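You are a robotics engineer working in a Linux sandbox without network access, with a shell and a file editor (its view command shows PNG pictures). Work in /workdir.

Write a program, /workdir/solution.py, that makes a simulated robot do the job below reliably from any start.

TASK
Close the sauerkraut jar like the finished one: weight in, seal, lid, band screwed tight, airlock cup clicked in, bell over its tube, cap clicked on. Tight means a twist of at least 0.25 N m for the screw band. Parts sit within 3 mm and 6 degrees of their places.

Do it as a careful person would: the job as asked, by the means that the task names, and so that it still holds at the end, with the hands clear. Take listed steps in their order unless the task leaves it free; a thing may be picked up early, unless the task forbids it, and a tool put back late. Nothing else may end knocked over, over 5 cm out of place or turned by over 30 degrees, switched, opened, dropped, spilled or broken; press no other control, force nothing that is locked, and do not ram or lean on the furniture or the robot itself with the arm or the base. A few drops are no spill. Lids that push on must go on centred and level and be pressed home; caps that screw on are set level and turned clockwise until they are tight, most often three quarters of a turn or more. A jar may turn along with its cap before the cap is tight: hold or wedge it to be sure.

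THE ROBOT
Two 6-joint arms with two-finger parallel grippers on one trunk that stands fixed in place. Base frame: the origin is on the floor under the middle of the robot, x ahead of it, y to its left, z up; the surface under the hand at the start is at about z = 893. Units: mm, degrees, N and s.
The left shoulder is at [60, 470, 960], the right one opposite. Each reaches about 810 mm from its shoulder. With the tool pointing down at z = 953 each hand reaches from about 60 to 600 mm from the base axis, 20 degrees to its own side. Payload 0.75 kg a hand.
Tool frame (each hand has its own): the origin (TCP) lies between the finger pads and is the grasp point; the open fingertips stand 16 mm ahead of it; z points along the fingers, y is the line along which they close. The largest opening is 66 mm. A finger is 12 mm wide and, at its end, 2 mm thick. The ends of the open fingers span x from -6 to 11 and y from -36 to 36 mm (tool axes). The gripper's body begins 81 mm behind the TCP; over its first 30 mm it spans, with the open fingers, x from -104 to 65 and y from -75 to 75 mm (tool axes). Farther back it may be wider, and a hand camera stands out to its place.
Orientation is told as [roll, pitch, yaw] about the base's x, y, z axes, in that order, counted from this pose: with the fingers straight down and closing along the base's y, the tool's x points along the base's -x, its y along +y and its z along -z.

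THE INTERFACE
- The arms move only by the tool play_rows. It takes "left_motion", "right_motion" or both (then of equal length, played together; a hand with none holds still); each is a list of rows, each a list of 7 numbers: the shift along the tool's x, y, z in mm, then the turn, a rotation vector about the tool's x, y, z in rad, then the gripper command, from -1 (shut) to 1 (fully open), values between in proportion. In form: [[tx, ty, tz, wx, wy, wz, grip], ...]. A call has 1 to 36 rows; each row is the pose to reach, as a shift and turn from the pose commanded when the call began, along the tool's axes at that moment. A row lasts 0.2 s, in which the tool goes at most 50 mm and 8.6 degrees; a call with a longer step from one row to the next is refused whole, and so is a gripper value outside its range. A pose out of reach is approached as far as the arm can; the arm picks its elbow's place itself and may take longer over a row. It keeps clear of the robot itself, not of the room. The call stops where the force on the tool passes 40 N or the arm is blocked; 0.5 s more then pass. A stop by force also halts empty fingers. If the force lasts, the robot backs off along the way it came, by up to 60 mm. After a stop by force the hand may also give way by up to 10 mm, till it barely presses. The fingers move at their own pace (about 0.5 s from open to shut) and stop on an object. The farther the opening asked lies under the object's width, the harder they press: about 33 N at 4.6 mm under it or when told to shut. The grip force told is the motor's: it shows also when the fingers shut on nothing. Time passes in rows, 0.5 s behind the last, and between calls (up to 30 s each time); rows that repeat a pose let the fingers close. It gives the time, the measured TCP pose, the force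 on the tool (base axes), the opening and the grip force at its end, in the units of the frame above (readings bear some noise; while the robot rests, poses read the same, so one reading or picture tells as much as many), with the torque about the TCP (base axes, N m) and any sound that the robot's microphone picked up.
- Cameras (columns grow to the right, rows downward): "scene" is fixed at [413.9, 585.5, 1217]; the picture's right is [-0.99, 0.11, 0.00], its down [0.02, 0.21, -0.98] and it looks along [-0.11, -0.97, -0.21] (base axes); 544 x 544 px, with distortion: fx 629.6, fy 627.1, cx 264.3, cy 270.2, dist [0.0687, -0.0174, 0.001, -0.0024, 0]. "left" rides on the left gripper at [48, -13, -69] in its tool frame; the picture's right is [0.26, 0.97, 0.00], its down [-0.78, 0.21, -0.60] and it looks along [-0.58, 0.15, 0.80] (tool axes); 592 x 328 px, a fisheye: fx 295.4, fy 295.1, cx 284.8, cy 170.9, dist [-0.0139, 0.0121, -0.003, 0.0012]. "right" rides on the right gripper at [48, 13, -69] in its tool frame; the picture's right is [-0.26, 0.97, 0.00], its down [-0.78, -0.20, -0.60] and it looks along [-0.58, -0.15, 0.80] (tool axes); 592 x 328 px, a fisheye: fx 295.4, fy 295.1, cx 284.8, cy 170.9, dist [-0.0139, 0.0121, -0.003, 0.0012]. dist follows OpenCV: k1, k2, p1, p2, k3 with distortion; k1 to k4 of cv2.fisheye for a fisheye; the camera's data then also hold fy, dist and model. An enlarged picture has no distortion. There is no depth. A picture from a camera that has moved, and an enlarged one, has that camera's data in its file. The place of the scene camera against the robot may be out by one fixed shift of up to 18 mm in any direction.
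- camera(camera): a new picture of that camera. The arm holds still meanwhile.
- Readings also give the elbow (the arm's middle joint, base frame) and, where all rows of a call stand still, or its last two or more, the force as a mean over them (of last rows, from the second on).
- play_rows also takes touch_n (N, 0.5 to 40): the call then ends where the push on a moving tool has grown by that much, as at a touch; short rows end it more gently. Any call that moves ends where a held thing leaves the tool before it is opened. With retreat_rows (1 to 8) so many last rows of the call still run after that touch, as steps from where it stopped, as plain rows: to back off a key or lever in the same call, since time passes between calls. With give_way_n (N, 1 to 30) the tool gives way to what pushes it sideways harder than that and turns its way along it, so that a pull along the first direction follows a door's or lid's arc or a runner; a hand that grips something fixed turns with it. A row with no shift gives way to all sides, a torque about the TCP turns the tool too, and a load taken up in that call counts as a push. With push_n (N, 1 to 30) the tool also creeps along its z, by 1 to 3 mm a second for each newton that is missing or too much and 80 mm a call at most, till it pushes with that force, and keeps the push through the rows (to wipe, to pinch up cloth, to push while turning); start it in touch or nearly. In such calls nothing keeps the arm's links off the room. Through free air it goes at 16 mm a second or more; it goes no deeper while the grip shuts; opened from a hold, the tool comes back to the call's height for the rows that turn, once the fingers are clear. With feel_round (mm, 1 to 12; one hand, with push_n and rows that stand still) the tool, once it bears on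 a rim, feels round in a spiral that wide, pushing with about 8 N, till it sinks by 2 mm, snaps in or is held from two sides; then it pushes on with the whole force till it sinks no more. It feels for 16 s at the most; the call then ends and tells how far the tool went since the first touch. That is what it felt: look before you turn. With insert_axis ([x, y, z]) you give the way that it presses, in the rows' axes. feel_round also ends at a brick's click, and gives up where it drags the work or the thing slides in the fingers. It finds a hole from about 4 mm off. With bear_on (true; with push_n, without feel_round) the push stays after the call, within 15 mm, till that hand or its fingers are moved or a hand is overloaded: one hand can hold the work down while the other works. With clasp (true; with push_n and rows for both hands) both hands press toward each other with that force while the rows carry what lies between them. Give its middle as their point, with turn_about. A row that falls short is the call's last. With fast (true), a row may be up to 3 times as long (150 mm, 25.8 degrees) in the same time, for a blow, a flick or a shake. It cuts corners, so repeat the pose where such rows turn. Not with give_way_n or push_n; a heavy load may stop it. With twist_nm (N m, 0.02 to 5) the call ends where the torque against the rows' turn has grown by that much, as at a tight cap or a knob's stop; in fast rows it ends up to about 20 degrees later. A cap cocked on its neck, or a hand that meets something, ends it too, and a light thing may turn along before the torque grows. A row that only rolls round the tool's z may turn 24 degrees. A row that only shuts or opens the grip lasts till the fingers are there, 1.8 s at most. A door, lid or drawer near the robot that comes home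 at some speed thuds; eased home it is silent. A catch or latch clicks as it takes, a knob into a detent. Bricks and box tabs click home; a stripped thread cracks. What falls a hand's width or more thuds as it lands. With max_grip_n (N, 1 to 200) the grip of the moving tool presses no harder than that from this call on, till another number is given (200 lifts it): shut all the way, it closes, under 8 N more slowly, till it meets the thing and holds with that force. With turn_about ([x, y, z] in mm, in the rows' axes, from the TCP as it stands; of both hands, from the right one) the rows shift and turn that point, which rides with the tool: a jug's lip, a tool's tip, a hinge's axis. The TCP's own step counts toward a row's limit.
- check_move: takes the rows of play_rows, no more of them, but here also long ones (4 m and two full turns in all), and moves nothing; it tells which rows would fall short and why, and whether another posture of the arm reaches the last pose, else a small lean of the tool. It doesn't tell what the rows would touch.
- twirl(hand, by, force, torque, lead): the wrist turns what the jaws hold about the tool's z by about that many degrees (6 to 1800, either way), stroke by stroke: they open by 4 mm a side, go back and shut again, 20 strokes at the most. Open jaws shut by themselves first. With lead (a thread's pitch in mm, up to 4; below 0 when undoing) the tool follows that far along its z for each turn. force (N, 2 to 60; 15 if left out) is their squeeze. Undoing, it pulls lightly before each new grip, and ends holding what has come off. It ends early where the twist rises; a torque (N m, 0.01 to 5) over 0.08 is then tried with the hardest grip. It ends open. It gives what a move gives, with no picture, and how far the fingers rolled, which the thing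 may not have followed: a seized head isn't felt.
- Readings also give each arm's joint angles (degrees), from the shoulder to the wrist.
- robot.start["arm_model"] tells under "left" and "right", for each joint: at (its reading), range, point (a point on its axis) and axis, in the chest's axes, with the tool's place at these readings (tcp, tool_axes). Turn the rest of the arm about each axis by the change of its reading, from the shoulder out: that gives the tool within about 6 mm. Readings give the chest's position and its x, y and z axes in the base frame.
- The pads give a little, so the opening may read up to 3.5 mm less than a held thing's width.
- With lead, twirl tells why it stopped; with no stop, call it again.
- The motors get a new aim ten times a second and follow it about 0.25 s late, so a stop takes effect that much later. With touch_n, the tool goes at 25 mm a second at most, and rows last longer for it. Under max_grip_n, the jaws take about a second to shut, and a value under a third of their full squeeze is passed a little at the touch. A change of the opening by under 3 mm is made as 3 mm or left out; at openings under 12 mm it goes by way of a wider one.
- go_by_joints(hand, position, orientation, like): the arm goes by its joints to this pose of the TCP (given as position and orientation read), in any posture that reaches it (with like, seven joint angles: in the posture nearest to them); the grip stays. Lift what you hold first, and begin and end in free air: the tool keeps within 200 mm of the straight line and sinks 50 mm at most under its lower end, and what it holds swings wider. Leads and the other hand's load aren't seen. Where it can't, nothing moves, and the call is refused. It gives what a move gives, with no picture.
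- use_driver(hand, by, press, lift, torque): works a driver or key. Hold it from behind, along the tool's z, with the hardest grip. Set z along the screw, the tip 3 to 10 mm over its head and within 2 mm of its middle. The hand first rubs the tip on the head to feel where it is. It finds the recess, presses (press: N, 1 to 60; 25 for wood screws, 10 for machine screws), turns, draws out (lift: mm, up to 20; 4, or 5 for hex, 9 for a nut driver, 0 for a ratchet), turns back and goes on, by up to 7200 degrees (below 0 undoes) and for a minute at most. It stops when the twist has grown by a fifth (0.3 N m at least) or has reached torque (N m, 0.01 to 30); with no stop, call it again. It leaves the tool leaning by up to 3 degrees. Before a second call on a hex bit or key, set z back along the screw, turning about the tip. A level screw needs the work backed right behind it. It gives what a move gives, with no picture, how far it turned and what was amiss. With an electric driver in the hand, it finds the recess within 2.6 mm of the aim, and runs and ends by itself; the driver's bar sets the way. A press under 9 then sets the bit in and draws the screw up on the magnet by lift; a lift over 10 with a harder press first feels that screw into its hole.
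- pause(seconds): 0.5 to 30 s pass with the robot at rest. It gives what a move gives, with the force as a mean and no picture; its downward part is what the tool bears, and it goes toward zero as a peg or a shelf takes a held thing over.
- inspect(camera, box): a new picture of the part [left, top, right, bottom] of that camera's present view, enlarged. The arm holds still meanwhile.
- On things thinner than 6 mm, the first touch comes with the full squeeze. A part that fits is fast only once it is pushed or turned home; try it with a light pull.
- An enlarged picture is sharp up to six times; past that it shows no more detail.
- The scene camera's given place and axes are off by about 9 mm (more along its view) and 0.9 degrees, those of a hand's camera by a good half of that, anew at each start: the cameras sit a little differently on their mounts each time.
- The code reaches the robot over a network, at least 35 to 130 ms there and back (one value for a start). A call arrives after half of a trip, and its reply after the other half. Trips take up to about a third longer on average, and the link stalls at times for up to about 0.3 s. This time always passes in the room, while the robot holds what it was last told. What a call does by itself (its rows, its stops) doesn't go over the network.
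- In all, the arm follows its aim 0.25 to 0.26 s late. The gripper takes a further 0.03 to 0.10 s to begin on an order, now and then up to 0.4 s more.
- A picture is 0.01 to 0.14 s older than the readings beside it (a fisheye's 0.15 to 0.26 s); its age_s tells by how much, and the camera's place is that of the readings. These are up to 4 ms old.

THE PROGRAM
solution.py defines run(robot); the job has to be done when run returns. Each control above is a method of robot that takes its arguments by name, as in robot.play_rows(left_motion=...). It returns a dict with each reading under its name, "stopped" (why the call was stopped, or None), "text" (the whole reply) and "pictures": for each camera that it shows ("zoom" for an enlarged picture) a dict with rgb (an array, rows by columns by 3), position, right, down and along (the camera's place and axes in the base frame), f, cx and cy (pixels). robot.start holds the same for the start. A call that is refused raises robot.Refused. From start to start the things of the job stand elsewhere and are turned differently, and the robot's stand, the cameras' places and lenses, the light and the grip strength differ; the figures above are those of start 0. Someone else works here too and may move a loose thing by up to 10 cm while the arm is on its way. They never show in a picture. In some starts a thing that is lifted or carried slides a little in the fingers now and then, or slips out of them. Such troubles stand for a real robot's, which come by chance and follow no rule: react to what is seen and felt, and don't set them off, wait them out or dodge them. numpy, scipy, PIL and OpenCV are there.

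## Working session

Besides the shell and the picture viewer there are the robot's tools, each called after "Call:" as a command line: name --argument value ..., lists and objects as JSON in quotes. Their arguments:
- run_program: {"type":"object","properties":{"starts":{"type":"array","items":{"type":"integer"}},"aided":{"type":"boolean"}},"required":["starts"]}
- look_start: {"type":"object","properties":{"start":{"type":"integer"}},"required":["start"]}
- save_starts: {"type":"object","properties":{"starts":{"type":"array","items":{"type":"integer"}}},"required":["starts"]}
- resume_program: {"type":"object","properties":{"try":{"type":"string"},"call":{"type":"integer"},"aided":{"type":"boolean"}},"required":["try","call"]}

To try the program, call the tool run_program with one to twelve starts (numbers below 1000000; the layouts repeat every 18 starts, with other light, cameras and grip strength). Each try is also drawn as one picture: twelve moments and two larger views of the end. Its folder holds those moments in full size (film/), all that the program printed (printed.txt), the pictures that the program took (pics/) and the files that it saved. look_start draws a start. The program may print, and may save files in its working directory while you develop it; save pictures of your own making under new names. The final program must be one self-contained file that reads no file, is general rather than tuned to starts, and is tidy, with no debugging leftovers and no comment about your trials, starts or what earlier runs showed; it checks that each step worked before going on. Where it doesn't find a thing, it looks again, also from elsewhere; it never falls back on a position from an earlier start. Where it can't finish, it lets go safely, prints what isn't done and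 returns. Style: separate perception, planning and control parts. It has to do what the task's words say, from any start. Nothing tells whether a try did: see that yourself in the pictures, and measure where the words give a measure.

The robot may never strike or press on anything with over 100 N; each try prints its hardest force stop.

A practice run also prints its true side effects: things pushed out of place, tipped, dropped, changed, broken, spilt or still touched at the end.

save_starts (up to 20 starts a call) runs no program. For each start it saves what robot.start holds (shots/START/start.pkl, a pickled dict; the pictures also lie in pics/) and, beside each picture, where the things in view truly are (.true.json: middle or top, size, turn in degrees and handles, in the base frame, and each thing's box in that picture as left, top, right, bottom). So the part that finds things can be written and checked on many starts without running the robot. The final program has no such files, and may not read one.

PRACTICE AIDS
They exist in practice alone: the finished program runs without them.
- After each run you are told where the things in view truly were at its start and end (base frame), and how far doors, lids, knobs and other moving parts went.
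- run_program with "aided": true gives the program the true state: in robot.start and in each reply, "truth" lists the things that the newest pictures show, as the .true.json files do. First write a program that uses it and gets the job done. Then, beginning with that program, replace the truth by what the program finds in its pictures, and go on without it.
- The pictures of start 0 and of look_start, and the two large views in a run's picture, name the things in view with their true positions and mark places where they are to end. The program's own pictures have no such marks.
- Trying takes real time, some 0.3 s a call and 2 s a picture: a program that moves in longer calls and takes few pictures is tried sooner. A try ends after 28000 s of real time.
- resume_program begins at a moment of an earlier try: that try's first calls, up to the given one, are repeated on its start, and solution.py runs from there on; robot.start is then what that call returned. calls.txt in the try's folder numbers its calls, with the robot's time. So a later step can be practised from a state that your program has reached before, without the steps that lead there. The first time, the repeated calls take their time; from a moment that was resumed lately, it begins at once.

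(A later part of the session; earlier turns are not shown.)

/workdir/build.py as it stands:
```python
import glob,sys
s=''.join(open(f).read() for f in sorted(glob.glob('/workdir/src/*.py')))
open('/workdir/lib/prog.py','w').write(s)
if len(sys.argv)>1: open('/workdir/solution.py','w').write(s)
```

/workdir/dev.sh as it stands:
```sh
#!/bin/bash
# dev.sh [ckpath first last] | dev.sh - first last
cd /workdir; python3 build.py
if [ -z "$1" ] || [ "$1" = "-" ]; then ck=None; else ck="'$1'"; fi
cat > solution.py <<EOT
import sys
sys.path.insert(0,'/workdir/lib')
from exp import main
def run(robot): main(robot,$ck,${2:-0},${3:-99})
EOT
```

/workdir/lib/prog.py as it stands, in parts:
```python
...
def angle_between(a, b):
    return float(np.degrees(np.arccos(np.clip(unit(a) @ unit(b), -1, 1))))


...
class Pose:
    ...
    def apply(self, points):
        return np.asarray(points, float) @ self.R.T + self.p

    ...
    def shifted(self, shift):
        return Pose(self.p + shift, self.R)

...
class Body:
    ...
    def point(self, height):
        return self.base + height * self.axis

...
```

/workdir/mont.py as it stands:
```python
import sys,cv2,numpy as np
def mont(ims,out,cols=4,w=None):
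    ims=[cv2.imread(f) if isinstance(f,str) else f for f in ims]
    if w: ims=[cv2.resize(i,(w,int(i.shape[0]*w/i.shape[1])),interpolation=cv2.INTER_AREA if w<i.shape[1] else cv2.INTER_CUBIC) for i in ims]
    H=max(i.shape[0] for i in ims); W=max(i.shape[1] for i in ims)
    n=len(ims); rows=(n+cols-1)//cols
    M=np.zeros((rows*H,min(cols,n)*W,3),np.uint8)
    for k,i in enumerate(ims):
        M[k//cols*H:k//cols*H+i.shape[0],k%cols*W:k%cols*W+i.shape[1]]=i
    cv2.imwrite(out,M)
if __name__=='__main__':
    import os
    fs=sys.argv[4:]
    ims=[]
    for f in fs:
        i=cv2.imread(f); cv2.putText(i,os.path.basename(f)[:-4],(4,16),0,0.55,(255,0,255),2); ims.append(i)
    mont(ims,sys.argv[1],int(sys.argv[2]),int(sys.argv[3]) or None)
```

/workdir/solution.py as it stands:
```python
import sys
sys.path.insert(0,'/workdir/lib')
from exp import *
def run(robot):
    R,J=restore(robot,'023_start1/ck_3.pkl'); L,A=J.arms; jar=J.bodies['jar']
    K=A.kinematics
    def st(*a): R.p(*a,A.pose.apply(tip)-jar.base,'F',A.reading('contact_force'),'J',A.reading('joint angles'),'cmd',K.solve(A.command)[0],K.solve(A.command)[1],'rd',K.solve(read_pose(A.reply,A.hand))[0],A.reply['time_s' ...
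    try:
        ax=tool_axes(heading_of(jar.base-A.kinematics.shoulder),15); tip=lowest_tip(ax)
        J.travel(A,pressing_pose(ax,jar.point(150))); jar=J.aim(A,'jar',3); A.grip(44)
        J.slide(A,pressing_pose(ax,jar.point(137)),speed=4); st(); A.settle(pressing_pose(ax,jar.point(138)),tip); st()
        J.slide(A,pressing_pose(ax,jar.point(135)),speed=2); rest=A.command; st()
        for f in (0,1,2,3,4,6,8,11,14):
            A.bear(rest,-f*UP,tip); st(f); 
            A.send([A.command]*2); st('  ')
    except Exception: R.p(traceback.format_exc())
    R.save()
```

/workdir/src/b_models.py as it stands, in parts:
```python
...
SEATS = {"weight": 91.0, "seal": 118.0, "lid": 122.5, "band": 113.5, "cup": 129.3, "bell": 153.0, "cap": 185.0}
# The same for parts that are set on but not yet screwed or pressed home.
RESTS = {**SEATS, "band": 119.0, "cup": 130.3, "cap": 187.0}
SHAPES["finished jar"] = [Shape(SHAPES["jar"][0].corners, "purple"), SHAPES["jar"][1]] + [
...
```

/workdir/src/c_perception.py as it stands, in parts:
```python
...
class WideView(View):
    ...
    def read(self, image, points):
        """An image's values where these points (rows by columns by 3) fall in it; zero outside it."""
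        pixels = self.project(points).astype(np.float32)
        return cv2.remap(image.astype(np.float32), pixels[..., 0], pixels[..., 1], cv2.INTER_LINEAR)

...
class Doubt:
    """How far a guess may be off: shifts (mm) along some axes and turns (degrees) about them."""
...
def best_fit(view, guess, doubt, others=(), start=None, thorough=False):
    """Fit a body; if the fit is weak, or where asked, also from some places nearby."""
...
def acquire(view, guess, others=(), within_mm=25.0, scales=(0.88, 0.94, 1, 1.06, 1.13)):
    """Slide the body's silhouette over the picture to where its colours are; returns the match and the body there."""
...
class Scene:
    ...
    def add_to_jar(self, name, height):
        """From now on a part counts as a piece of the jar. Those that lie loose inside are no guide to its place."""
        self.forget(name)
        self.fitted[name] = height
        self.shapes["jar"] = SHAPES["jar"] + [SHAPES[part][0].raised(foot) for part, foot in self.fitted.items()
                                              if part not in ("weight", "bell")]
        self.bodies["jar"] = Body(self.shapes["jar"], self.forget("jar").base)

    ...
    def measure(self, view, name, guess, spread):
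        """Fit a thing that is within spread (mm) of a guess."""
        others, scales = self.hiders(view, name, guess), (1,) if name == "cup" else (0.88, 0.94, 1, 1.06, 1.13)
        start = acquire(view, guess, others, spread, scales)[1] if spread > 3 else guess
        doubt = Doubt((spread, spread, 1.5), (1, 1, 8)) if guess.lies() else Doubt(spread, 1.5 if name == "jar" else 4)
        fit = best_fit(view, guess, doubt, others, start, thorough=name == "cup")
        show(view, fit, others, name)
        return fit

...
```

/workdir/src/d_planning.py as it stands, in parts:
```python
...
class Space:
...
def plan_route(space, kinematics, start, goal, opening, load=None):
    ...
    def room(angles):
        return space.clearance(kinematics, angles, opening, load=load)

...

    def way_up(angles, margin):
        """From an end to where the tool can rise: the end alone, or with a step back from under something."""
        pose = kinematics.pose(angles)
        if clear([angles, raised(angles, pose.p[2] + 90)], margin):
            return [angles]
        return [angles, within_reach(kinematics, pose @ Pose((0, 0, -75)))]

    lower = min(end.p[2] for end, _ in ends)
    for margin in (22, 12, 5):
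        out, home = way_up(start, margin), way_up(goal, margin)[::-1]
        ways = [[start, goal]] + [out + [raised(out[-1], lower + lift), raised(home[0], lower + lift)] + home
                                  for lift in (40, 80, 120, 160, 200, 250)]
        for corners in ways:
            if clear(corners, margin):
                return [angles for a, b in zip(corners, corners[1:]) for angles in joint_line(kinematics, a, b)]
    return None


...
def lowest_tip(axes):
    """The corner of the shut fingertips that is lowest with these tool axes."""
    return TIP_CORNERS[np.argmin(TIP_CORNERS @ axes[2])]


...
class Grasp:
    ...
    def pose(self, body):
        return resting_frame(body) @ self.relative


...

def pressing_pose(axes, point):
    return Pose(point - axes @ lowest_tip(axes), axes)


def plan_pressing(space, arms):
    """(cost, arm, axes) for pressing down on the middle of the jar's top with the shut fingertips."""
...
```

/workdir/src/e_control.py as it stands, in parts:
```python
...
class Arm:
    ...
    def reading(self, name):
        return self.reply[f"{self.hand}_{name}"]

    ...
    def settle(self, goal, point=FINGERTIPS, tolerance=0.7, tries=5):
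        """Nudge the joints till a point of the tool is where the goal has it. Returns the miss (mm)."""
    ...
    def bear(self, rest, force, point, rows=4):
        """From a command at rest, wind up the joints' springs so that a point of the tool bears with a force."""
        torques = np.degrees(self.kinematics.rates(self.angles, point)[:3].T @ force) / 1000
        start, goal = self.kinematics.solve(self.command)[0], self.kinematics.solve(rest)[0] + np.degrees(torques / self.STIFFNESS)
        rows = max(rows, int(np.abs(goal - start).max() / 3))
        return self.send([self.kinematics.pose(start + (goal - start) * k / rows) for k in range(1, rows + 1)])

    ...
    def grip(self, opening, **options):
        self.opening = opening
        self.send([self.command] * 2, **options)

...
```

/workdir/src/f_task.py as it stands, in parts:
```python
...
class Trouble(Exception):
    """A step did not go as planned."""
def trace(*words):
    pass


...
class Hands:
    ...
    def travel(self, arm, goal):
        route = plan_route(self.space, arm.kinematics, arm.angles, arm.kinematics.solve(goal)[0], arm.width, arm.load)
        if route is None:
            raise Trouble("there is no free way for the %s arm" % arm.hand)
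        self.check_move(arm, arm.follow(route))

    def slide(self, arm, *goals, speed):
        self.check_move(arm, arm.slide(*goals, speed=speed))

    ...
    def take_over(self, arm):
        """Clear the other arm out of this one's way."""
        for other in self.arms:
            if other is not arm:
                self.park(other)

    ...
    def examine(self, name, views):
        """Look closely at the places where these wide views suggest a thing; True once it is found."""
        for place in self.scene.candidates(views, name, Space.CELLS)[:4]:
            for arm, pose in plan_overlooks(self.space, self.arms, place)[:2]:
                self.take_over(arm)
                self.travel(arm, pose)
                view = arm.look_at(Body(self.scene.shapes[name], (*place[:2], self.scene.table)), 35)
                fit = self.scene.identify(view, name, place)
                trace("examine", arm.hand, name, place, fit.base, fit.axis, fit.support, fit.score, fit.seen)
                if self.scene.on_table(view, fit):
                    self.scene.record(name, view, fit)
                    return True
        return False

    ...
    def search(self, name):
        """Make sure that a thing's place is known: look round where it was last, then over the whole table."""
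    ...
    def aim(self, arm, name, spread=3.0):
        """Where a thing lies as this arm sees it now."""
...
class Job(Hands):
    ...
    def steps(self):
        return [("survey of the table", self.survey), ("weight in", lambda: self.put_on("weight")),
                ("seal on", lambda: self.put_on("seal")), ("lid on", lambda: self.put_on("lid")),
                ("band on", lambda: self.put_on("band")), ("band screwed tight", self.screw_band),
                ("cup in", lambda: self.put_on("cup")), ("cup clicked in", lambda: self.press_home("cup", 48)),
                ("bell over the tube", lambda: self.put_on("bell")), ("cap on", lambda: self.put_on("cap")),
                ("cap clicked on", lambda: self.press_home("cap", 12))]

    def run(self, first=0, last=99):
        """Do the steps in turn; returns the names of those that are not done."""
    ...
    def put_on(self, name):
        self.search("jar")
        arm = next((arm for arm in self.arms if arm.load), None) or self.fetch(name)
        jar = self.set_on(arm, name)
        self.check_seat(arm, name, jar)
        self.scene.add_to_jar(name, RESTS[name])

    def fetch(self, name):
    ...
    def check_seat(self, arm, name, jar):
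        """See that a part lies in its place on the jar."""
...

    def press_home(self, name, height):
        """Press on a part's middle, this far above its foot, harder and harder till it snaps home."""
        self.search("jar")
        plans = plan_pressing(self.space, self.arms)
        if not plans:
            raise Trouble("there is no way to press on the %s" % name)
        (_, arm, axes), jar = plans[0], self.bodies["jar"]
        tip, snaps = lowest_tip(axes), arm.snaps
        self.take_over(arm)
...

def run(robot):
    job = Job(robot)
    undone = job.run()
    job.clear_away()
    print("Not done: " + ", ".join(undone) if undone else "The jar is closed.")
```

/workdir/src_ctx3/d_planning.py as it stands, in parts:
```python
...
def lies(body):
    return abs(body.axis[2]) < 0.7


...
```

```bash
cd /workdir; python3 - <<'EOF'
def sub(p,a,b):
    p='/workdir/src/'+p; s=open(p).read(); assert s.count(a)==1,(s.count(a),a); open(p,'w').write(s.replace(a,b))
sub('c_perception.py','''        start = acquire(view, guess, others, spread, scales)[1] if spread > 3 else guess
        doubt = Doubt((spread, spread, 1.5), (1, 1, 8)) if guess.lies() else Doubt(spread, 1.5 if name == "jar" else 4)
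        fit = best_fit(view, guess, doubt, others, start, thorough=name == "cup")
''','''        starts = [guess] + ([acquire(view, guess, others, spread, scales)[1]] if spread > 3 else [])
        doubt = Doubt((spread, spread, 1.5), (1, 1, 8)) if guess.lies() else Doubt(spread, 1.5 if name == "jar" else 4)
        fit = max((best_fit(view, guess, doubt, others, start, thorough=name == "cup") for start in starts),
                  key=lambda entry: entry.score)
''')
sub('d_planning.py','''    lower = min(end.p[2] for end, _ in ends)
    for margin in (22, 12, 5):
''','''    lower = min(end.p[2] for end, _ in ends)
    for margin in (22, 12, 5) if room(goal) > 0 else ():
''')
s=open('/workdir/src/f_task.py').read()
i=s.index("    def press_home(self"); j=s.index("def run(robot)")
s=s[:i]+'''    def press_home(self, name):
        """Press a part on the jar, harder and harder till it snaps home."""
        if not self.press(name, 44):
            raise Trouble("the %s did not click" % name)
        self.scene.add_to_jar(name, SEATS[name])

    def press(self, name, limit):
        """Press on a part with the fingertips, with up to this force (N). Returns the arm's count of snaps."""
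        self.search("jar")
        plans = plan_pressing(self.space, self.arms)
        if not plans:
            raise Trouble("there is no way to press on the %s" % name)
        (_, arm, axes), jar, (height, opening) = plans[0], self.bodies["jar"], PRESSES[name]
        trace("pressing", arm.hand, angle_between(axes[:, 2], -UP))
        tip, snaps = lowest_tip(axes), arm.snaps
        self.take_over(arm)
        self.travel(arm, pressing_pose(axes, jar.point(jar.height + 22)))
        jar = self.aim(arm, "jar", 8)
        self.slide(arm, pressing_pose(axes, jar.point(jar.height + 5)), speed=8)
        jar = self.aim(arm, "jar")
        over, touch = (pressing_pose(axes, jar.point(z)) for z in (jar.height + 5, self.scene.fitted[name] + height))
        arm.grip(opening, max_grip_n=200)
        arm.settle(over, tip, tolerance=0.5)
        self.slide(arm, touch, speed=3)
        arm.settle(touch, tip, tolerance=1.0, tries=2)
        rest, stopped = arm.command, None
        for force in range(4, limit + 1, 4):
            stopped = arm.bear(rest, -force * UP, tip)
            drift = arm.pose.apply(tip) - touch.apply(tip)
            trace("press", name, force, drift, arm.reading("contact_force"), stopped, arm.snaps - snaps)
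            if stopped or arm.snaps > snaps or np.hypot(*drift[:2]) > 8:
                break
        if not stopped:
            arm.bear(rest, 0 * UP, tip)
        self.slide(arm, over.shifted(18 * UP), speed=6)
        arm.grip(FULL_OPENING)
        self.check_seat(arm, name, jar)
        return arm.snaps - snaps


'''+s[j:]
open('/workdir/src/f_task.py','w').write(s)
sub('f_task.py','self.press_home("cup", 48)','self.press_home("cup")')
sub('f_task.py','self.press_home("cap", 12)','self.press_home("cap")')
sub('f_task.py','''        self.check_seat(arm, name, jar)
        self.scene.add_to_jar(name, RESTS[name])
''','''        rise = self.check_seat(arm, name, jar)
        if name == "seal" and rise > 1.2:
            self.scene.add_to_jar(name, RESTS[name] + rise)
            self.press(name, 16)
        self.scene.add_to_jar(name, RESTS[name])
''')
sub('f_task.py','''fit.support, fit.score, fit.seen)

    # ------------------------------------------------------------ screwing''','''fit.support, fit.score, fit.seen)
        return offset[2]

    # ------------------------------------------------------------ screwing''')
sub('d_planning.py','''def pressing_pose(axes, point):''','''# Where the fingertips press on a part: the height over its foot, and how far apart they are.
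PRESSES = {"seal": (9.5, 44.0), "cup": (48.0, 0.0), "cap": (12.0, 0.0)}


def pressing_pose(axes, point):''')
EOF
cat > ed.py <<'EOF'
def sub(p,a,b):
    p='/workdir/src/'+p; s=open(p).read(); assert s.count(a)==1,(s.count(a),a); open(p,'w').write(s.replace(a,b))
def between(p,a,b,new):
    p='/workdir/src/'+p; s=open(p).read(); assert s.count(a)==1,(s.count(a),a); i=s.index(a); j=s.index(b,i+1) if b else len(s); open(p,'w').write(s[:i]+new+s[j:])
EOF
./dev.sh 023_start1/ck_2.pkl 2 6
```

```text
(no output)
```

Call:
resume_program --try "023_start1" --call 121 --aided true

```text
start 1: the program ran to its end; ended at 375 s after 158 calls; force stops 0; side effects: none; picture: runs/027_start1/film.png
truly, at the start (base frame, mm): sauerkraut jar middle [412.0, -3.0, 955.0], turned 83.0 degrees; pickle weight middle [330.0, 132.0, 906.0], turned -16.0 degrees; jar seal middle [308.0, 40.0, 898.0], turned 1.0 degrees; airlock lid middle [342.0, -183.0, 904.0], turned -178.0 degrees; airlock bell middle [506.0, -183.0, 908.0], turned -15.0 degrees; screw band middle [438.0, 106.0, 902.0], turned 167.0 degrees; airlock cup middle [544.0, 17.0, 910.0], turned -14.0 degrees; dust cap middle [401.0, -82.0, 899.0], turned -171.0 degrees; waffle iron lid middle [470.0, -348.0, 982.0], turned to -0.0 degrees (shut 0.0, open 100.0); airlock stand middle [532.0, 110.0, 903.0], turned -180.0 degrees; waffle iron dial middle [528.0, -262.0, 929.0], turned to 0.0 degrees (shut 0.0, open 90.0); waffle iron middle [470.0, -365.0, 929.0], turned -180.0 degrees; finished kraut jar middle [620.0, -30.0, 992.0], turned -135.0 degrees; batter jug middle [634.0, -159.0, 943.0], turned 110.0 degrees
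truly, at the end (base frame, mm): sauerkraut jar middle [407.0, -5.0, 955.0], turned 84.0 degrees; pickle weight middle [409.0, -6.0, 996.0], turned 14.0 degrees; jar seal middle [307.0, 36.0, 898.0], turned -10.0 degrees; airlock lid middle [342.0, -183.0, 904.0], turned -178.0 degrees; airlock bell middle [506.0, -183.0, 908.0], turned -15.0 degrees; screw band middle [438.0, 106.0, 902.0], turned 167.0 degrees; airlock cup middle [544.0, 17.0, 910.0], turned -14.0 degrees; dust cap middle [401.0, -82.0, 899.0], turned -171.0 degrees; waffle iron lid middle [470.0, -348.0, 982.0], turned to -0.0 degrees (shut 0.0, open 100.0); waffle iron middle [470.0, -365.0, 929.0], turned -180.0 degrees; waffle iron dial middle [528.0, -262.0, 929.0], turned to 0.0 degrees (shut 0.0, open 90.0)
truly, parts that move: waffle iron lid turns from 0 (shut) to 100 (open) degrees: -0 at the start, -0 to -0 on the way, -0 at the end; waffle iron dial turns from 0 (shut) to 90 (open) degrees: 0 at the start, 0 to 0 on the way, 0 at the end; top baking drawer slides from 0 (shut) to 392 (open) mm: 0 at the start, 0 to 0 on the way, 0 at the end; vacuum pump knob slides from 0 (shut) to 26 (open) mm: -0 at the start, -0 to -0 on the way, -0 at the end; vacuum canister lid turns from 0 (shut) to 102 (open) degrees: -0 at the start, -0 to -0 on the way, -0 at the end; coffee mill crank turns from 0 (shut) to 360 (open) degrees: -0 at the start, -0 to -0 on the way, -0 at the end; second baking drawer slides from 0 (shut) to 392 (open) mm: 0 at the start, 0 to 0 on the way, 0 at the end
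seal on: the seal caught on the rim
seal on: the seal caught on the rim
seal on: the seal caught on the rim
seal on: the seal caught on the rim
seal on: the seal caught on the rim
seal on: the seal caught on the rim
seal on: the seal caught on the rim
undone ['seal on', 'lid on', 'band on', 'band screwed tight', 'cup in', 'cup clicked in', 'bell over the tube', 'cap on', 'cap clicked on']
```

```bash
cd /workdir; cat runs/027_start1/out.txt | cut -c1-200
```

```text
[121] grasp seal 6.75 right 24.0
[125] aim seal [ 0.09  0.4  -0.3 ] tilt 0.31 sup 1.0 0.99 228 [0.14 0.11 0.16]
[127] aim seal [ 0.05  0.01 -0.06] tilt 0.29 sup 1.0 0.97 221 [0.1  0.08 0.11]
[135] grip 0.56 9.0 17.2
[137] load seal [-0.17 -0.68 -0.  ] turned 0.34 sup 1.0 0.96 112 [0.19 0.09 0.15] [0.33 0.3 ] w 9.0
[139] load seal [-0.16  0.02  0.1 ] turned 1.62 sup 1.0 0.98 109 [0.21 0.11 0.17] [0.31 0.31] w 8.7
[140] aim jar [-0.3   0.46  0.47] tilt 0.21 sup 0.69 0.7 120 [0.07 0.06 0.15]
[142] load seal [ 0.02  0.03 -0.05] turned 0.02 sup 1.0 0.98 109 [0.21 0.11 0.16] [0.31 0.31] w 8.7
[143] aim jar [-0.06 -0.28  0.12] tilt 0.23 sup 0.65 0.64 145 [0.07 0.05 0.13]
[145] load seal [ 0.01 -0.    0.01] turned 0.02 sup 1.0 0.98 107 [0.21 0.12 0.17] [0.31 0.32] w 8.7
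[154] load seal [-0.02  0.01 -0.15] turned 0.2 sup 1.0 0.98 108 [0.21 0.12 0.15] [0.31 0.32] w 8.7
[154] lowered seal 119.0 [0.24 0.85 4.24]
[155] PRINT seal on: the seal caught on the rim
[155] TROUBLE seal on the seal caught on the rim
[157] load seal [ 0.01 -0.05  0.01] turned 0.12 sup 1.0 0.96 108 [0.22 0.08 0.17] [0.28 0.34] w 8.7
[158] aim jar [-0.8  -0.2   0.87] tilt 0.21 sup 0.66 0.67 116 [0.09 0.05 0.17]
[160] load seal [-0.02 -0.02  0.08] turned 0.02 sup 0.99 0.97 108 [0.22 0.08 0.17] [0.33 0.29] w 8.7
[161] aim jar [-0.64 -0.14 -0.16] tilt 0.13 sup 0.67 0.68 142 [0.08 0.04 0.17]
[163] load seal [-0.01  0.02 -0.01] turned 0.04 sup 0.98 0.97 108 [0.22 0.08 0.17] [0.35 0.28] w 8.7
[173] load seal [-0.07 -0.   -0.37] turned 0.92 sup 0.98 0.95 108 [0.23 0.08 0.16] [0.27 0.34] w 8.7
[173] lowered seal 119.0 [0.85 0.42 4.27]
[174] PRINT seal on: the seal caught on the rim
[174] TROUBLE seal on the seal caught on the rim
[176] load seal [-0.03 -0.05 -0.02] turned 0.22 sup 1.0 0.97 108 [0.22 0.07 0.17] [0.34 0.27] w 8.7
[177] aim jar [-1.   -0.68  0.12] tilt 0.15 sup 0.67 0.65 117 [0.09 0.04 0.16]
[179] load seal [-0.02 -0.02  0.08] turned 0.06 sup 0.98 0.98 107 [0.22 0.07 0.17] [0.27 0.34] w 8.7
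[180] aim jar [-0.7  -0.65 -0.05] tilt 0.23 sup 0.64 0.69 136 [0.08 0.04 0.16]
[182] load seal [ 0.01  0.02 -0.03] turned 0.02 sup 0.99 0.98 108 [0.22 0.07 0.17] [0.27 0.35] w 8.7
[192] load seal [-0.17 -0.04 -0.92] turned 2.53 sup 1.0 0.99 104 [0.23 0.08 0.16] [0.26 0.37] w 8.7
[192] lowered seal 119.0 [ 0.74 -0.47  4.25]
[193] PRINT seal on: the seal caught on the rim
[193] TROUBLE seal on the seal caught on the rim
[195] load seal [-0.02 -0.03 -0.06] turned 0.27 sup 1.0 0.97 102 [0.24 0.07 0.2 ] [0.37 0.29] w 8.7
[196] aim jar [-1.3  -0.52  0.32] tilt 0.07 sup 0.73 0.67 105 [0.09 0.04 0.17]
[198] load seal [-0.05 -0.01  0.04] turned 0.16 sup 0.99 0.97 101 [0.23 0.07 0.17] [0.27 0.38] w 8.7
[199] aim jar [-0.88 -0.28  0.08] tilt 0.82 sup 0.86 0.58 138 [0.08 0.04 0.16]
[201] load seal [ 0.01  0.01 -0.02] turned 0.03 sup 1.0 0.97 101 [0.23 0.07 0.17] [0.26 0.38] w 8.7
[211] load seal [-0.12  0.02 -0.76] turned 2.24 sup 0.99 0.99 98 [0.24 0.08 0.2 ] [0.29 0.45] w 8.7
[211] lowered seal 119.0 [0.64 0.75 3.87]
[212] PRINT seal on: the seal caught on the rim
[212] TROUBLE seal on the seal caught on the rim
[214] load seal [-0.02 -0.09  0.02] turned 0.17 sup 1.0 0.98 99 [0.24 0.06 0.18] [0.38 0.26] w 8.7
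[215] aim jar [-1.62 -0.44 -0.05] tilt 0.07 sup 0.7 0.68 107 [0.09 0.04 0.16]
[217] load seal [0.28 0.06 0.37] turned 1.39 sup 1.0 0.98 100 [0.24 0.07 0.2 ] [0.29 0.37] w 8.7
[218] aim jar [-0.96 -0.31 -0.27] tilt 0.64 sup 0.83 0.57 137 [0.08 0.04 0.15]
[220] load seal [-0.01 -0.06 -0.  ] turned 0.35 sup 1.0 0.99 97 [0.25 0.07 0.19] [0.38 0.26] w 8.4
[230] load seal [-0.17  0.21 -1.46] turned 5.49 sup 0.92 0.94 97 [0.24 0.1  0.2 ] [0.53 0.3 ] w 8.1
[230] lowered seal 119.0 [-0.04 -0.14  3.81]
[231] PRINT seal on: the seal caught on the rim
[231] TROUBLE seal on the seal caught on the rim
[233] load seal [ 1.17 -0.19  1.07] turned 3.7 sup 0.84 0.87 113 [0.23 0.06 0.18] [0.24 0.35] w 7.6
[234] aim jar [-2.23 -0.06 -0.3 ] tilt 0.12 sup 0.68 0.61 105 [0.1  0.05 0.16]
[236] load seal [ 0.06  0.03 -0.01] turned 0.14 sup 0.84 0.88 113 [0.23 0.06 0.17] [0.24 0.35] w 7.6
[237] aim jar [-1.69  0.09 -0.46] tilt 0.19 sup 0.8 0.52 130 [0.09 0.04 0.12]
[239] load seal [ 0.05  0.02 -0.02] turned 0.04 sup 0.88 0.91 112 [0.23 0.06 0.16] [0.36 0.23] w 7.6
[249] load seal [ 0.24  0.04 -0.17] turned 0.38 sup 0.83 0.88 114 [0.23 0.06 0.16] [0.35 0.23] w 7.6
[249] lowered seal 119.0 [-0.1   0.71  3.67]
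[250] PRINT seal on: the seal caught on the rim
[250] TROUBLE seal on the seal caught on the rim
[252] load seal [ 1.03 -0.06  1.93] turned 4.54 sup 0.82 0.86 114 [0.25 0.07 0.18] [0.29 0.25] w 7.3
[253] aim jar [-2.17 -0.29 -0.45] tilt 0.19 sup 0.75 0.61 102 [0.11 0.06 0.15]
[255] load seal [ 0.08  0.03 -0.09] turned 0.14 sup 0.83 0.88 116 [0.24 0.06 0.16] [0.24 0.29] w 7.3
[256] aim jar [-2.24 -0.13 -0.16] tilt 0.14 sup 0.78 0.6 139 [0.08 0.03 0.09]
[258] load seal [ 0.01 -0.    0.01] turned 0.01 sup 0.81 0.87 116 [0.24 0.07 0.16] [0.29 0.24] w 7.3
[266] load seal [ 0.   -0.04 -0.56] turned 1.22 sup 0.79 0.86 115 [0.24 0.06 0.15] [0.23 0.29] w 7.3
[266] lowered seal 119.0 [ 0.42 -0.09  4.07]
[267] PRINT seal on: the seal caught on the rim
[267] TROUBLE seal on the seal caught on the rim
[269] load seal [-0.07 -0.07  0.34] turned 0.29 sup 0.81 0.87 117 [0.22 0.12 0.16] [0.25 0.26] w 7.3
[279] UNDONE ['seal on', 'lid on', 'band on', 'band screwed tight', 'cup in', 'cup clicked in', 'bell over the tube', 'cap on', 'cap clicked on']
[279] TIME 169.8 374.9 wall 270.72 cpu 16.9 table 894.77
[279]   ERR jar [ 7.1  -2.41  2.48] [0. 0. 1.] tilt 0
[279]   TRUE weight [ 2. -1.] z [ 90. 116.] tilt 0 yaw 14.0
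```

```bash
cd /workdir; python3 - <<'EOF'
from ed import *
sub('b_models.py','RESTS = {**SEATS, "band"','RESTS = {**SEATS, "seal": 123.0, "band"')
sub('f_task.py','''        if name == "seal" and rise > 1.2:
            self.scene.add_to_jar(name, RESTS[name] + rise)
            self.press(name, 16)
        self.scene.add_to_jar(name, RESTS[name])
''','''        self.scene.add_to_jar(name, RESTS[name])
        if name == "seal":
            self.scene.add_to_jar(name, RESTS[name] + rise)
            self.press(name, 20)
            self.scene.add_to_jar(name, SEATS[name])
''')
EOF
./dev.sh 023_start1/ck_2.pkl 2 6
```

```text
(no output)
```

Call:
resume_program --try "023_start1" --call 121 --aided true

```text
start 1: the program ran to its end; ended at 473 s after 178 calls; force stops 0; side effects: none; picture: runs/028_start1/film.png
truly, at the start (base frame, mm): sauerkraut jar middle [412.0, -3.0, 955.0], turned 83.0 degrees; pickle weight middle [330.0, 132.0, 906.0], turned -16.0 degrees; jar seal middle [308.0, 40.0, 898.0], turned 1.0 degrees; airlock lid middle [342.0, -183.0, 904.0], turned -178.0 degrees; airlock bell middle [506.0, -183.0, 908.0], turned -15.0 degrees; screw band middle [438.0, 106.0, 902.0], turned 167.0 degrees; airlock cup middle [544.0, 17.0, 910.0], turned -14.0 degrees; dust cap middle [401.0, -82.0, 899.0], turned -171.0 degrees; waffle iron lid middle [470.0, -348.0, 982.0], turned to -0.0 degrees (shut 0.0, open 100.0); airlock stand middle [532.0, 110.0, 903.0], turned -180.0 degrees; waffle iron dial middle [528.0, -262.0, 929.0], turned to 0.0 degrees (shut 0.0, open 90.0); waffle iron middle [470.0, -365.0, 929.0], turned -180.0 degrees; finished kraut jar middle [620.0, -30.0, 992.0], turned -135.0 degrees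; batter jug middle [634.0, -159.0, 943.0], turned 110.0 degrees
truly, at the end (base frame, mm): sauerkraut jar middle [366.0, 78.0, 955.0], turned 98.0 degrees; pickle weight middle [368.0, 78.0, 996.0], turned 28.0 degrees; jar seal middle [365.0, 77.0, 1016.0], turned 9.0 degrees; airlock lid middle [366.0, 77.0, 1026.0], turned -112.0 degrees; airlock bell middle [506.0, -183.0, 908.0], turned -15.0 degrees; screw band middle [366.0, 78.0, 1016.0], turned 1.0 degrees; airlock cup middle [544.0, 17.0, 910.0], turned -14.0 degrees; dust cap middle [401.0, -82.0, 899.0], turned -171.0 degrees; waffle iron lid middle [470.0, -348.0, 982.0], turned to -0.0 degrees (shut 0.0, open 100.0); waffle iron middle [470.0, -365.0, 929.0], turned -180.0 degrees; waffle iron dial middle [528.0, -262.0, 929.0], turned to 0.0 degrees (shut 0.0, open 90.0)
truly, parts that move: waffle iron lid turns from 0 (shut) to 100 (open) degrees: -0 at the start, -0 to -0 on the way, -0 at the end; waffle iron dial turns from 0 (shut) to 90 (open) degrees: 0 at the start, 0 to 0 on the way, 0 at the end; top baking drawer slides from 0 (shut) to 392 (open) mm: 0 at the start, 0 to 0 on the way, 0 at the end; second baking drawer slides from 0 (shut) to 392 (open) mm: 0 at the start, 0 to 0 on the way, 0 at the end
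undone []
```

```bash
cd /workdir; cat runs/028_start1/out.txt | cut -c1-200
```

```text
[121] grasp seal 6.75 right 24.0
[125] aim seal [-0.09  0.22 -0.22] tilt 0.3 sup 1.0 0.99 230 [0.14 0.11 0.16]
[127] aim seal [ 0.11  0.03 -0.32] tilt 0.3 sup 1.0 0.98 221 [0.1  0.08 0.11]
[136] grip 1.07 9.0 16.5
[138] load seal [-1.04  0.2  -1.44] turned 4.72 sup 1.0 0.97 107 [0.19 0.09 0.15] [0.3 0.4] w 9.0
[140] load seal [ 0.01  0.02 -0.07] turned 0.11 sup 0.99 0.99 110 [0.19 0.08 0.16] [0.28 0.38] w 9.0
[141] aim jar [-0.02  0.7   0.58] tilt 0.27 sup 0.67 0.76 120 [0.07 0.04 0.16]
[143] load seal [ 0.03  0.02 -0.03] turned 0.06 sup 1.0 0.99 109 [0.18 0.08 0.16] [0.29 0.4 ] w 9.0
[144] aim jar [-0.23 -0.21  0.1 ] tilt 0.33 sup 0.7 0.7 151 [0.07 0.04 0.17]
[146] load seal [ 0.02 -0.   -0.  ] turned 0.01 sup 1.0 0.99 109 [0.18 0.08 0.16] [0.28 0.38] w 9.0
[154] load seal [ 0.06  0.01 -0.02] turned 0.09 sup 1.0 0.99 110 [0.18 0.08 0.16] [0.38 0.28] w 9.0
[154] lowered seal 124.0 [-0.66 -0.07  1.19]
[158] seat seal [-1.22 -0.31 -2.24] 0.58 1.0 0.96 240
[158] pressing right 24.0
[160] aim jar [-1.12 -0.23  0.17] tilt 0.63 sup 0.96 0.76 131 [0.1  0.07 0.14]
[162] aim jar [-0.12  0.26  0.45] tilt 0.44 sup 0.77 0.62 204 [0.08 0.05 0.09]
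[168] press seal 4 [-0.69 -0.36 -0.09] [-3.3, -4.4, -1.0] None 0
[169] press seal 8 [-0.68 -0.33 -0.38] [3.5, 4.9, 7.9] None 0
[170] press seal 12 [-1.69 -1.83 -1.5 ] [-5.9, -5.7, 4.3] None 0
[171] press seal 16 [-1.58 -2.61 -2.29] [7.3, 9.7, 17.8] None 0
[172] press seal 20 [-1.51 -2.66 -2.59] [7.2, 10.3, 22.3] None 0
[176] seat seal [-0.41 -1.14 -4.91] 0.39 1.0 0.96 89
[176] CHECKPOINT 3 176
[176] TIME 169.7 244.4 wall 82.18 cpu 7.89 table 894.09
[176]   ERR jar [ 2.77 -4.16  1.95] [0. 0. 1.] tilt 0
[176]   TRUE weight [ 1. -1.] z [ 90. 116.] tilt 0 yaw 14.0
[176]   TRUE seal [-2. -1.] z [118. 128.] tilt 1 yaw -5.0
[176] grasp lid 9.3 right 30.0
[179] aim lid [ 0.25  0.11 -0.03] tilt 0.17 sup 0.89 0.91 171 [0.14 0.04 0.15]
[181] aim lid [ 0.22  0.36 -0.1 ] tilt 0.19 sup 0.93 0.92 194 [0.09 0.03 0.09]
[185] grip 0.57 21.0 18.4
[187] load lid [-0.75  0.7  -0.25] turned 0.27 sup 0.88 0.92 126 [0.1  0.05 0.09] [0.31 0.27] w 21.0
[189] load lid [ 0.03  0.04 -0.04] turned 0.21 sup 0.95 0.97 128 [0.07 0.07 0.1 ] [0.31 0.33] w 21.0
[190] aim jar [-0.34 -0.79  0.35] tilt 1.14 sup 0.89 0.76 64 [0.13 0.1  0.24]
[192] load lid [ 0.01  0.01 -0.01] turned 0.06 sup 0.95 0.96 129 [0.07 0.07 0.1 ] [0.32 0.3 ] w 21.0
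[193] aim jar [-0.48 -0.5   0.17] tilt 0.56 sup 0.76 0.76 86 [0.13 0.08 0.21]
[195] load lid [ 0.03 -0.   -0.03] turned 0.04 sup 0.97 0.96 128 [0.07 0.07 0.1 ] [0.31 0.33] w 21.0
[202] load lid [-0.01  0.01  0.02] turned 0.08 sup 0.94 0.96 127 [0.08 0.07 0.1 ] [0.32 0.34] w 21.0
[202] lowered lid 123.5 [-1.17 -0.55 -0.27]
[206] seat lid [-1.64 -0.48  0.05] 1.57 0.91 0.92 173
[206] CHECKPOINT 4 206
[206] TIME 169.7 286.6 wall 127.07 cpu 11.57 table 893.74
[206]   ERR jar [ 3.42 -5.04  1.65] [0. 0. 1.] tilt 0
[206]   TRUE weight [ 1. -1.] z [ 90. 116.] tilt 0 yaw 15.0
[206]   TRUE seal [-1. -1.] z [118. 129.] tilt 2 yaw -4.0
[206]   TRUE lid [-2. -1.] z [122. 146.] tilt 2 yaw -124.0
[206] grasp band 8.94 left 30.0
[210] aim band [ 0.68 -0.69  0.58] tilt 0.17 sup 0.84 0.89 273 [0.08 0.14 0.12]
[212] aim band [ 0.35 -0.17  0.33] tilt 0.11 sup 0.83 0.88 311 [0.06 0.1  0.08]
[222] grip 0.91 61.3 25.6
[224] load band [-0.27 -0.86 -0.2 ] turned 0.16 sup 0.71 0.81 246 [0.08 0.12 0.09] [0.14 0.16] w 61.3
[226] load band [ 0.01 -0.06 -0.04] turned 0.06 sup 0.74 0.84 245 [0.12 0.11 0.11] [0.16 0.17] w 61.3
[227] aim jar [-1.42 -1.96  0.28] tilt 0.97 sup 0.46 0.67 113 [0.14 0.12 0.38]
[229] load band [ 0.04  0.03 -0.02] turned 0.04 sup 0.77 0.85 246 [0.12 0.11 0.1 ] [0.16 0.18] w 61.3
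[230] aim jar [-0.14  0.42  0.44] tilt 0.72 sup 0.46 0.56 135 [0.11 0.1  0.29]
[232] load band [-0.01  0.02  0.04] turned 0.14 sup 0.78 0.85 245 [0.11 0.1  0.09] [0.15 0.16] w 61.3
[239] load band [ 0.03  0.   -0.06] turned 0.07 sup 0.7 0.74 244 [0.11 0.1  0.1 ] [0.16 0.19] w 61.3
[239] lowered band 120.0 [1.49 0.02 0.19]
[243] seat band [ 1.84  0.17 -1.17] 0.06 0.82 0.86 225
[243] CHECKPOINT 5 243
[243] TIME 342.6 292.1 wall 178.81 cpu 17.07 table 893.63
[243]   ERR jar [ 3.18 -7.09  1.59] [0. 0. 1.] tilt 0
[243]   TRUE weight [ 2. -1.] z [ 90. 116.] tilt 0 yaw 15.0
[243]   TRUE seal [-1. -1.] z [118. 129.] tilt 2 yaw -4.0
[243]   TRUE lid [-1. -1.] z [122. 146.] tilt 2 yaw -124.0
[243]   TRUE band [0. 0.] z [119. 138.] tilt 0 yaw -169.0
[243] screwing 34.05 left [-40.68  82.59  -0.46] 90.0 14.0
[246] aim jar [ 1.72  2.64 -0.22] tilt 0.32 sup 0.59 0.35 186 [0.2  0.08 0.17]
[251] neck 54.0 25.9
[267] neck 53.5 25.3
[269] aim jar [ 0.07 -0.26 -0.1 ] tilt 0.37 sup 0.7 0.66 191 [0.07 0.1  0.19]
[271] aim jar [-0.43  0.35 -0.72] tilt 0.24 sup 0.69 0.67 236 [0.06 0.07 0.12]
[284] turned 159.31 159.31 None 60.8 [0.17, -0.14, 0.08] [ 371.94   72.47 1031.41]
[285] turned 319.12 159.81 None 60.8 [-0.13, 0.16, 0.04] [ 371.48   72.39 1029.69]
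[289] turned 478.22 159.1 None 61.0 [0.18, 0.29, 0.11] [ 371.4    72.53 1029.44]
[290] EVENT play_rows [] stopped in row 17 (left hand): the torque grew by the amount asked; the commanded pose is now the measured one
[290] turned 571.78 93.56 stopped in row 17 (left hand): the torque grew by the amount asked; the commanded pose is now the measured one 60.5 [0.17, 0.24, -0.29] [ 373.92   74.18 1028.44]
[291] EVENT play_rows [] stopped in row 5 (left hand): the torque grew by the amount asked; the commanded pose is now the measured one
[291] turned 573.07 1.29 stopped in row 5 (left hand): the torque grew by the amount asked; the commanded pose is now the measured one 60.5 [0.17, 0.35, -0.19] [ 374.32   74.46 1028.4 ]
[297] CHECKPOINT 6 297
[297] TIME 458.9 463.6 wall 347.24 cpu 24.96 table 893.6
[297]   ERR jar [ 6.22 -5.39  0.84] [0. 0. 1.] tilt 0
[297]   TRUE weight [2. 0.] z [ 90. 116.] tilt 0 yaw 28.0
[297]   TRUE seal [-1. -1.] z [118. 127.] tilt 0 yaw 9.0
[297]   TRUE lid [ 0. -1.] z [122. 144.] tilt 0 yaw -112.0
[297]   TRUE band [0. 0.] z [113. 132.] tilt 0 yaw 1.0
[299] UNDONE []
[299] TIME 458.9 472.7 wall 351.43 cpu 25.07 table 893.6
[299]   ERR jar [ 6.22 -5.39  0.84] [0. 0. 1.] tilt 0
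[299]   TRUE weight [2. 0.] z [ 90. 116.] tilt 0 yaw 28.0
[299]   TRUE seal [-1. -1.] z [118. 127.] tilt 0 yaw 9.0
[299]   TRUE lid [ 0. -1.] z [122. 144.] tilt 0 yaw -112.0
[299]   TRUE band [0. 0.] z [113. 132.] tilt 0 yaw 1.0
```

```bash
cd /workdir; d=runs/028_start1/ov; python3 mont.py v/m.jpg 4 400 $d/160* $d/162* $d/176* $d/190* $d/206* $d/227* $d/230* $d/239* $d/243* $d/246* $d/269* $d/271*; ./dev.sh 028_start1/ck_6.pkl 6 11
```

```text
(no output)
```

View /workdir/v/m.jpg

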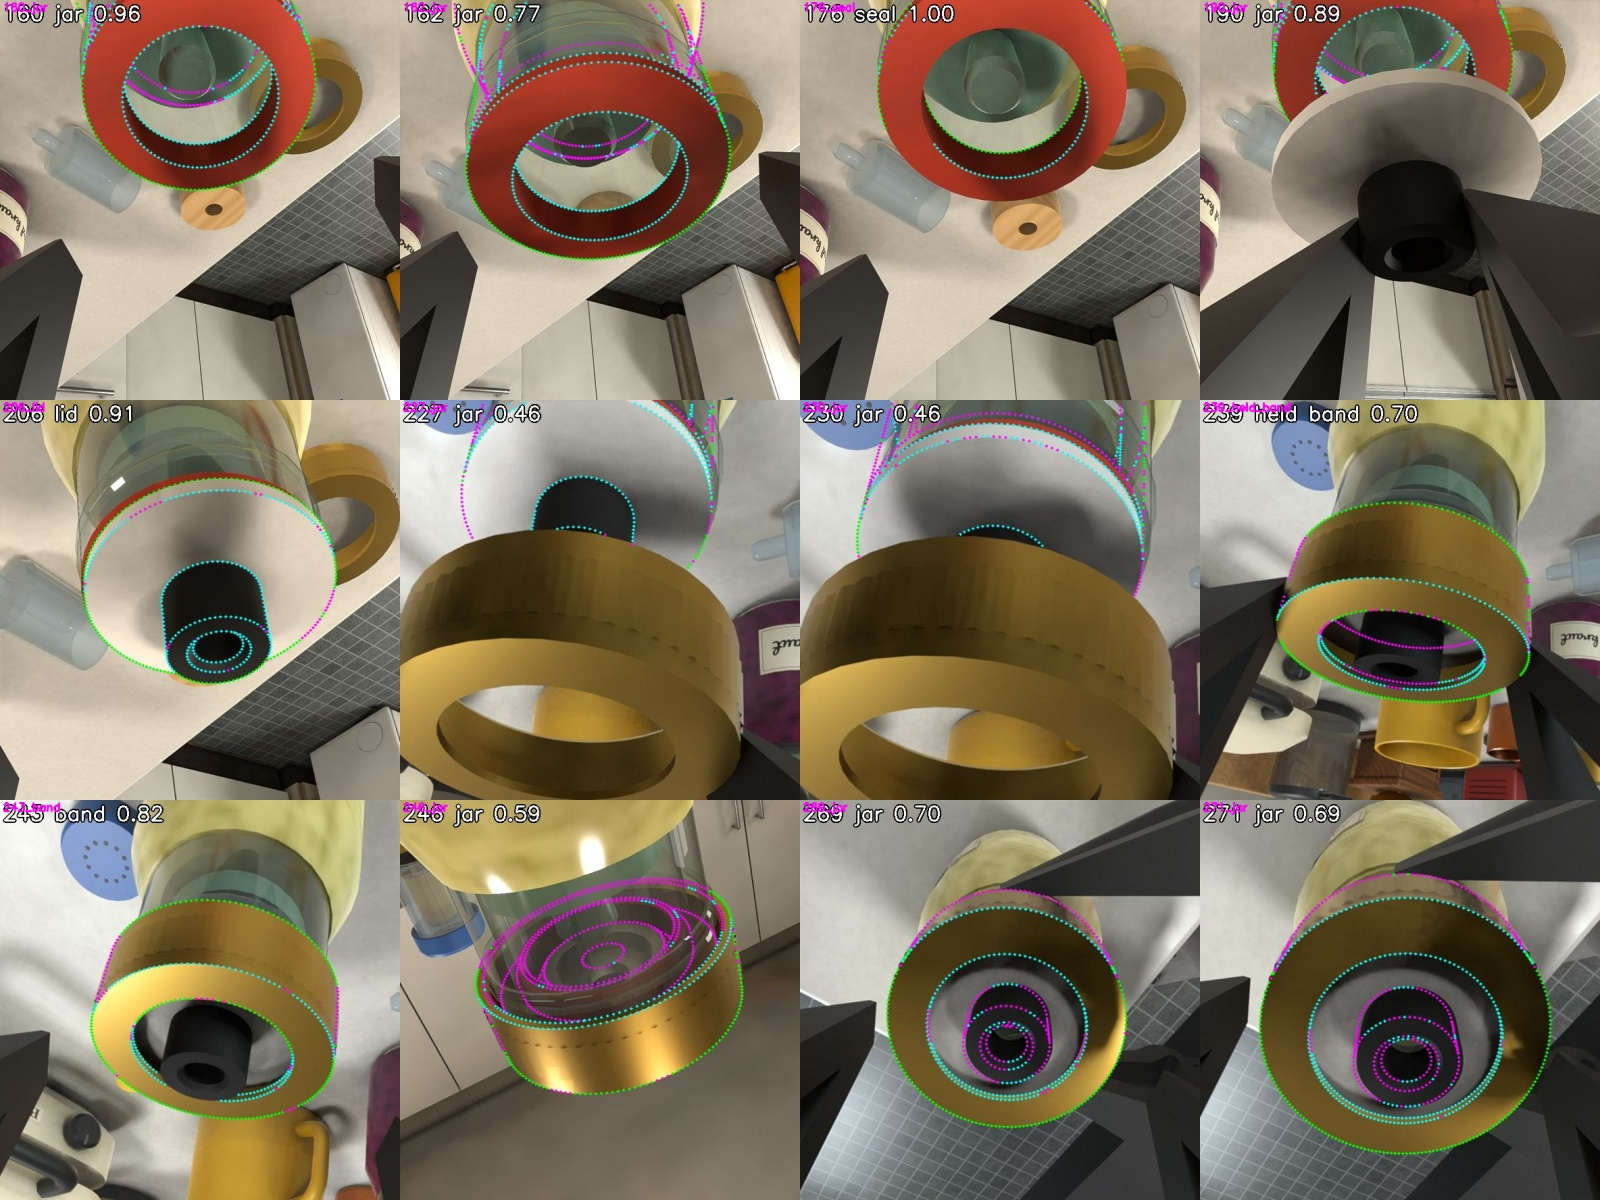

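Call:
resume_program --try "028_start1" --call 297 --aided true

```text
start 1: the program ran to its end; ended at 712 s after 107 calls; force stops 0; side effects: none; picture: runs/029_start1/film.png
truly, at the start (base frame, mm): sauerkraut jar middle [412.0, -3.0, 955.0], turned 83.0 degrees; pickle weight middle [330.0, 132.0, 906.0], turned -16.0 degrees; jar seal middle [308.0, 40.0, 898.0], turned 1.0 degrees; airlock lid middle [342.0, -183.0, 904.0], turned -178.0 degrees; airlock bell middle [506.0, -183.0, 908.0], turned -15.0 degrees; screw band middle [438.0, 106.0, 902.0], turned 167.0 degrees; airlock cup middle [544.0, 17.0, 910.0], turned -14.0 degrees; dust cap middle [401.0, -82.0, 899.0], turned -171.0 degrees; waffle iron lid middle [470.0, -348.0, 982.0], turned to -0.0 degrees (shut 0.0, open 100.0); airlock stand middle [532.0, 110.0, 903.0], turned -180.0 degrees; waffle iron dial middle [528.0, -262.0, 929.0], turned to 0.0 degrees (shut 0.0, open 90.0); waffle iron middle [470.0, -365.0, 929.0], turned -180.0 degrees; finished kraut jar middle [620.0, -30.0, 992.0], turned -135.0 degrees; batter jug middle [634.0, -159.0, 943.0], turned 110.0 degrees
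truly, at the end (base frame, mm): airlock bell middle [506.0, -183.0, 908.0], turned -15.0 degrees; waffle iron lid middle [470.0, -348.0, 982.0], turned to -0.0 degrees (shut 0.0, open 100.0); waffle iron middle [470.0, -365.0, 929.0], turned -180.0 degrees; waffle iron dial middle [528.0, -262.0, 929.0], turned to 0.0 degrees (shut 0.0, open 90.0)
truly, parts that move: waffle iron lid turns from 0 (shut) to 100 (open) degrees: -0 at the start, -0 to -0 on the way, -0 at the end; waffle iron dial turns from 0 (shut) to 90 (open) degrees: 0 at the start, 0 to 0 on the way, 0 at the end; top baking drawer slides from 0 (shut) to 392 (open) mm: 0 at the start, 0 to 0 on the way, 0 at the end; second baking drawer slides from 0 (shut) to 392 (open) mm: 0 at the start, 0 to 0 on the way, 0 at the end
cup in: the fingers did not get hold of the cup
cup in: the cup is not where it was
cup in: the cup is not where it was
cup in: the cup is not where it was
cup in: the cup is not where it was
cup in: the cup is not where it was
cup in: the cup is not where it was
undone ['cup in', 'cup clicked in', 'bell over the tube', 'cap on', 'cap clicked on']
```

```bash
cd /workdir; cat runs/029_start1/out.txt | cut -c1-200
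```

```text
[297] grasp cup 13.38 left 28.58
[302] aim cup [ 4.53 -0.4   3.04] tilt 0.46 sup 0.78 0.62 93 [0.24 0.71 0.82]
[304] aim cup [ 0.18  0.52 -0.  ] tilt 1.21 sup 0.21 0.25 104 [0.3  1.09 1.15]
[305] aim cup [-4.98  4.92 -1.78] tilt 0.34 sup 0.91 0.65 66 [0.28 0.84 0.96]
[319] grip 356.44 0.0 0.0
[322] PRINT cup in: the fingers did not get hold of the cup
[322] TROUBLE cup in the fingers did not get hold of the cup
[322] grasp cup 11.38 left 28.58
[325] aim cup [0. 0. 0.] tilt 0.0 sup 0.0 0.0 0 [100. 100. 100.]
[326] aim cup [0. 0. 0.] tilt 0.0 sup 0.0 0.0 0 [100. 100. 100.]
[326] PRINT cup in: the cup is not where it was
[326] TROUBLE cup in the cup is not where it was
[334] examine right cup [552.5   22.5  910.89] [543.82 -19.83 910.66] [0.23 0.97 0.  ] 0.73 0.56 86
[334] grasp cup 13.97 left 28.58
[338] aim cup [0. 0. 0.] tilt 0.0 sup 0.0 0.0 0 [100. 100. 100.]
[339] aim cup [0. 0. 0.] tilt 0.0 sup 0.0 0.0 0 [100. 100. 100.]
[339] PRINT cup in: the cup is not where it was
[339] TROUBLE cup in the cup is not where it was
[347] examine left cup [552.5   17.5  910.89] [539.94 -14.47 909.68] [0.24 0.97 0.01] 0.74 0.56 77
[347] grasp cup 12.1 left 28.58
[351] aim cup [0. 0. 0.] tilt 0.0 sup 0.0 0.0 0 [100. 100. 100.]
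[352] aim cup [0. 0. 0.] tilt 0.0 sup 0.0 0.0 0 [100. 100. 100.]
[352] PRINT cup in: the cup is not where it was
[352] TROUBLE cup in the cup is not where it was
[361] examine right cup [552.5   17.5  910.88] [542.23 -19.7  910.44] [0.24 0.97 0.  ] 0.76 0.56 86
[361] grasp cup 13.72 left 28.58
[366] aim cup [0. 0. 0.] tilt 0.0 sup 0.0 0.0 0 [100. 100. 100.]
[367] aim cup [0. 0. 0.] tilt 0.0 sup 0.0 0.0 0 [100. 100. 100.]
[367] PRINT cup in: the cup is not where it was
[367] TROUBLE cup in the cup is not where it was
[378] examine right cup [552.5   22.5  910.88] [541.84 -19.54 910.37] [0.24 0.97 0.  ] 0.75 0.55 85
[378] grasp cup 13.52 left 28.58
[384] aim cup [0. 0. 0.] tilt 0.0 sup 0.0 0.0 0 [100. 100. 100.]
[385] aim cup [0. 0. 0.] tilt 0.0 sup 0.0 0.0 0 [100. 100. 100.]
[385] PRINT cup in: the cup is not where it was
[385] TROUBLE cup in the cup is not where it was
[395] examine right cup [552.5   22.5  910.89] [541.95 -19.73 910.44] [0.24 0.97 0.  ] 0.75 0.56 85
[395] grasp cup 13.57 left 28.58
[401] aim cup [0. 0. 0.] tilt 0.0 sup 0.0 0.0 0 [100. 100. 100.]
[402] aim cup [0. 0. 0.] tilt 0.0 sup 0.0 0.0 0 [100. 100. 100.]
[402] PRINT cup in: the cup is not where it was
[402] TROUBLE cup in the cup is not where it was
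[404] UNDONE ['cup in', 'cup clicked in', 'bell over the tube', 'cap on', 'cap clicked on']
[404] TIME 711.8 698.6 wall 176.45 cpu 35.14 table 893.89
[404]   ERR jar [ 7.22 -5.39  0.84] [0. 0. 1.] tilt 0
[404]   TRUE weight [ 2. -1.] z [ 90. 116.] tilt 0 yaw 24.0
[404]   TRUE seal [-1. -1.] z [118. 127.] tilt 0 yaw 4.0
[404]   TRUE lid [0. 0.] z [122. 144.] tilt 0 yaw -116.0
[404]   TRUE band [0. 0.] z [113. 132.] tilt 0 yaw -20.0
```

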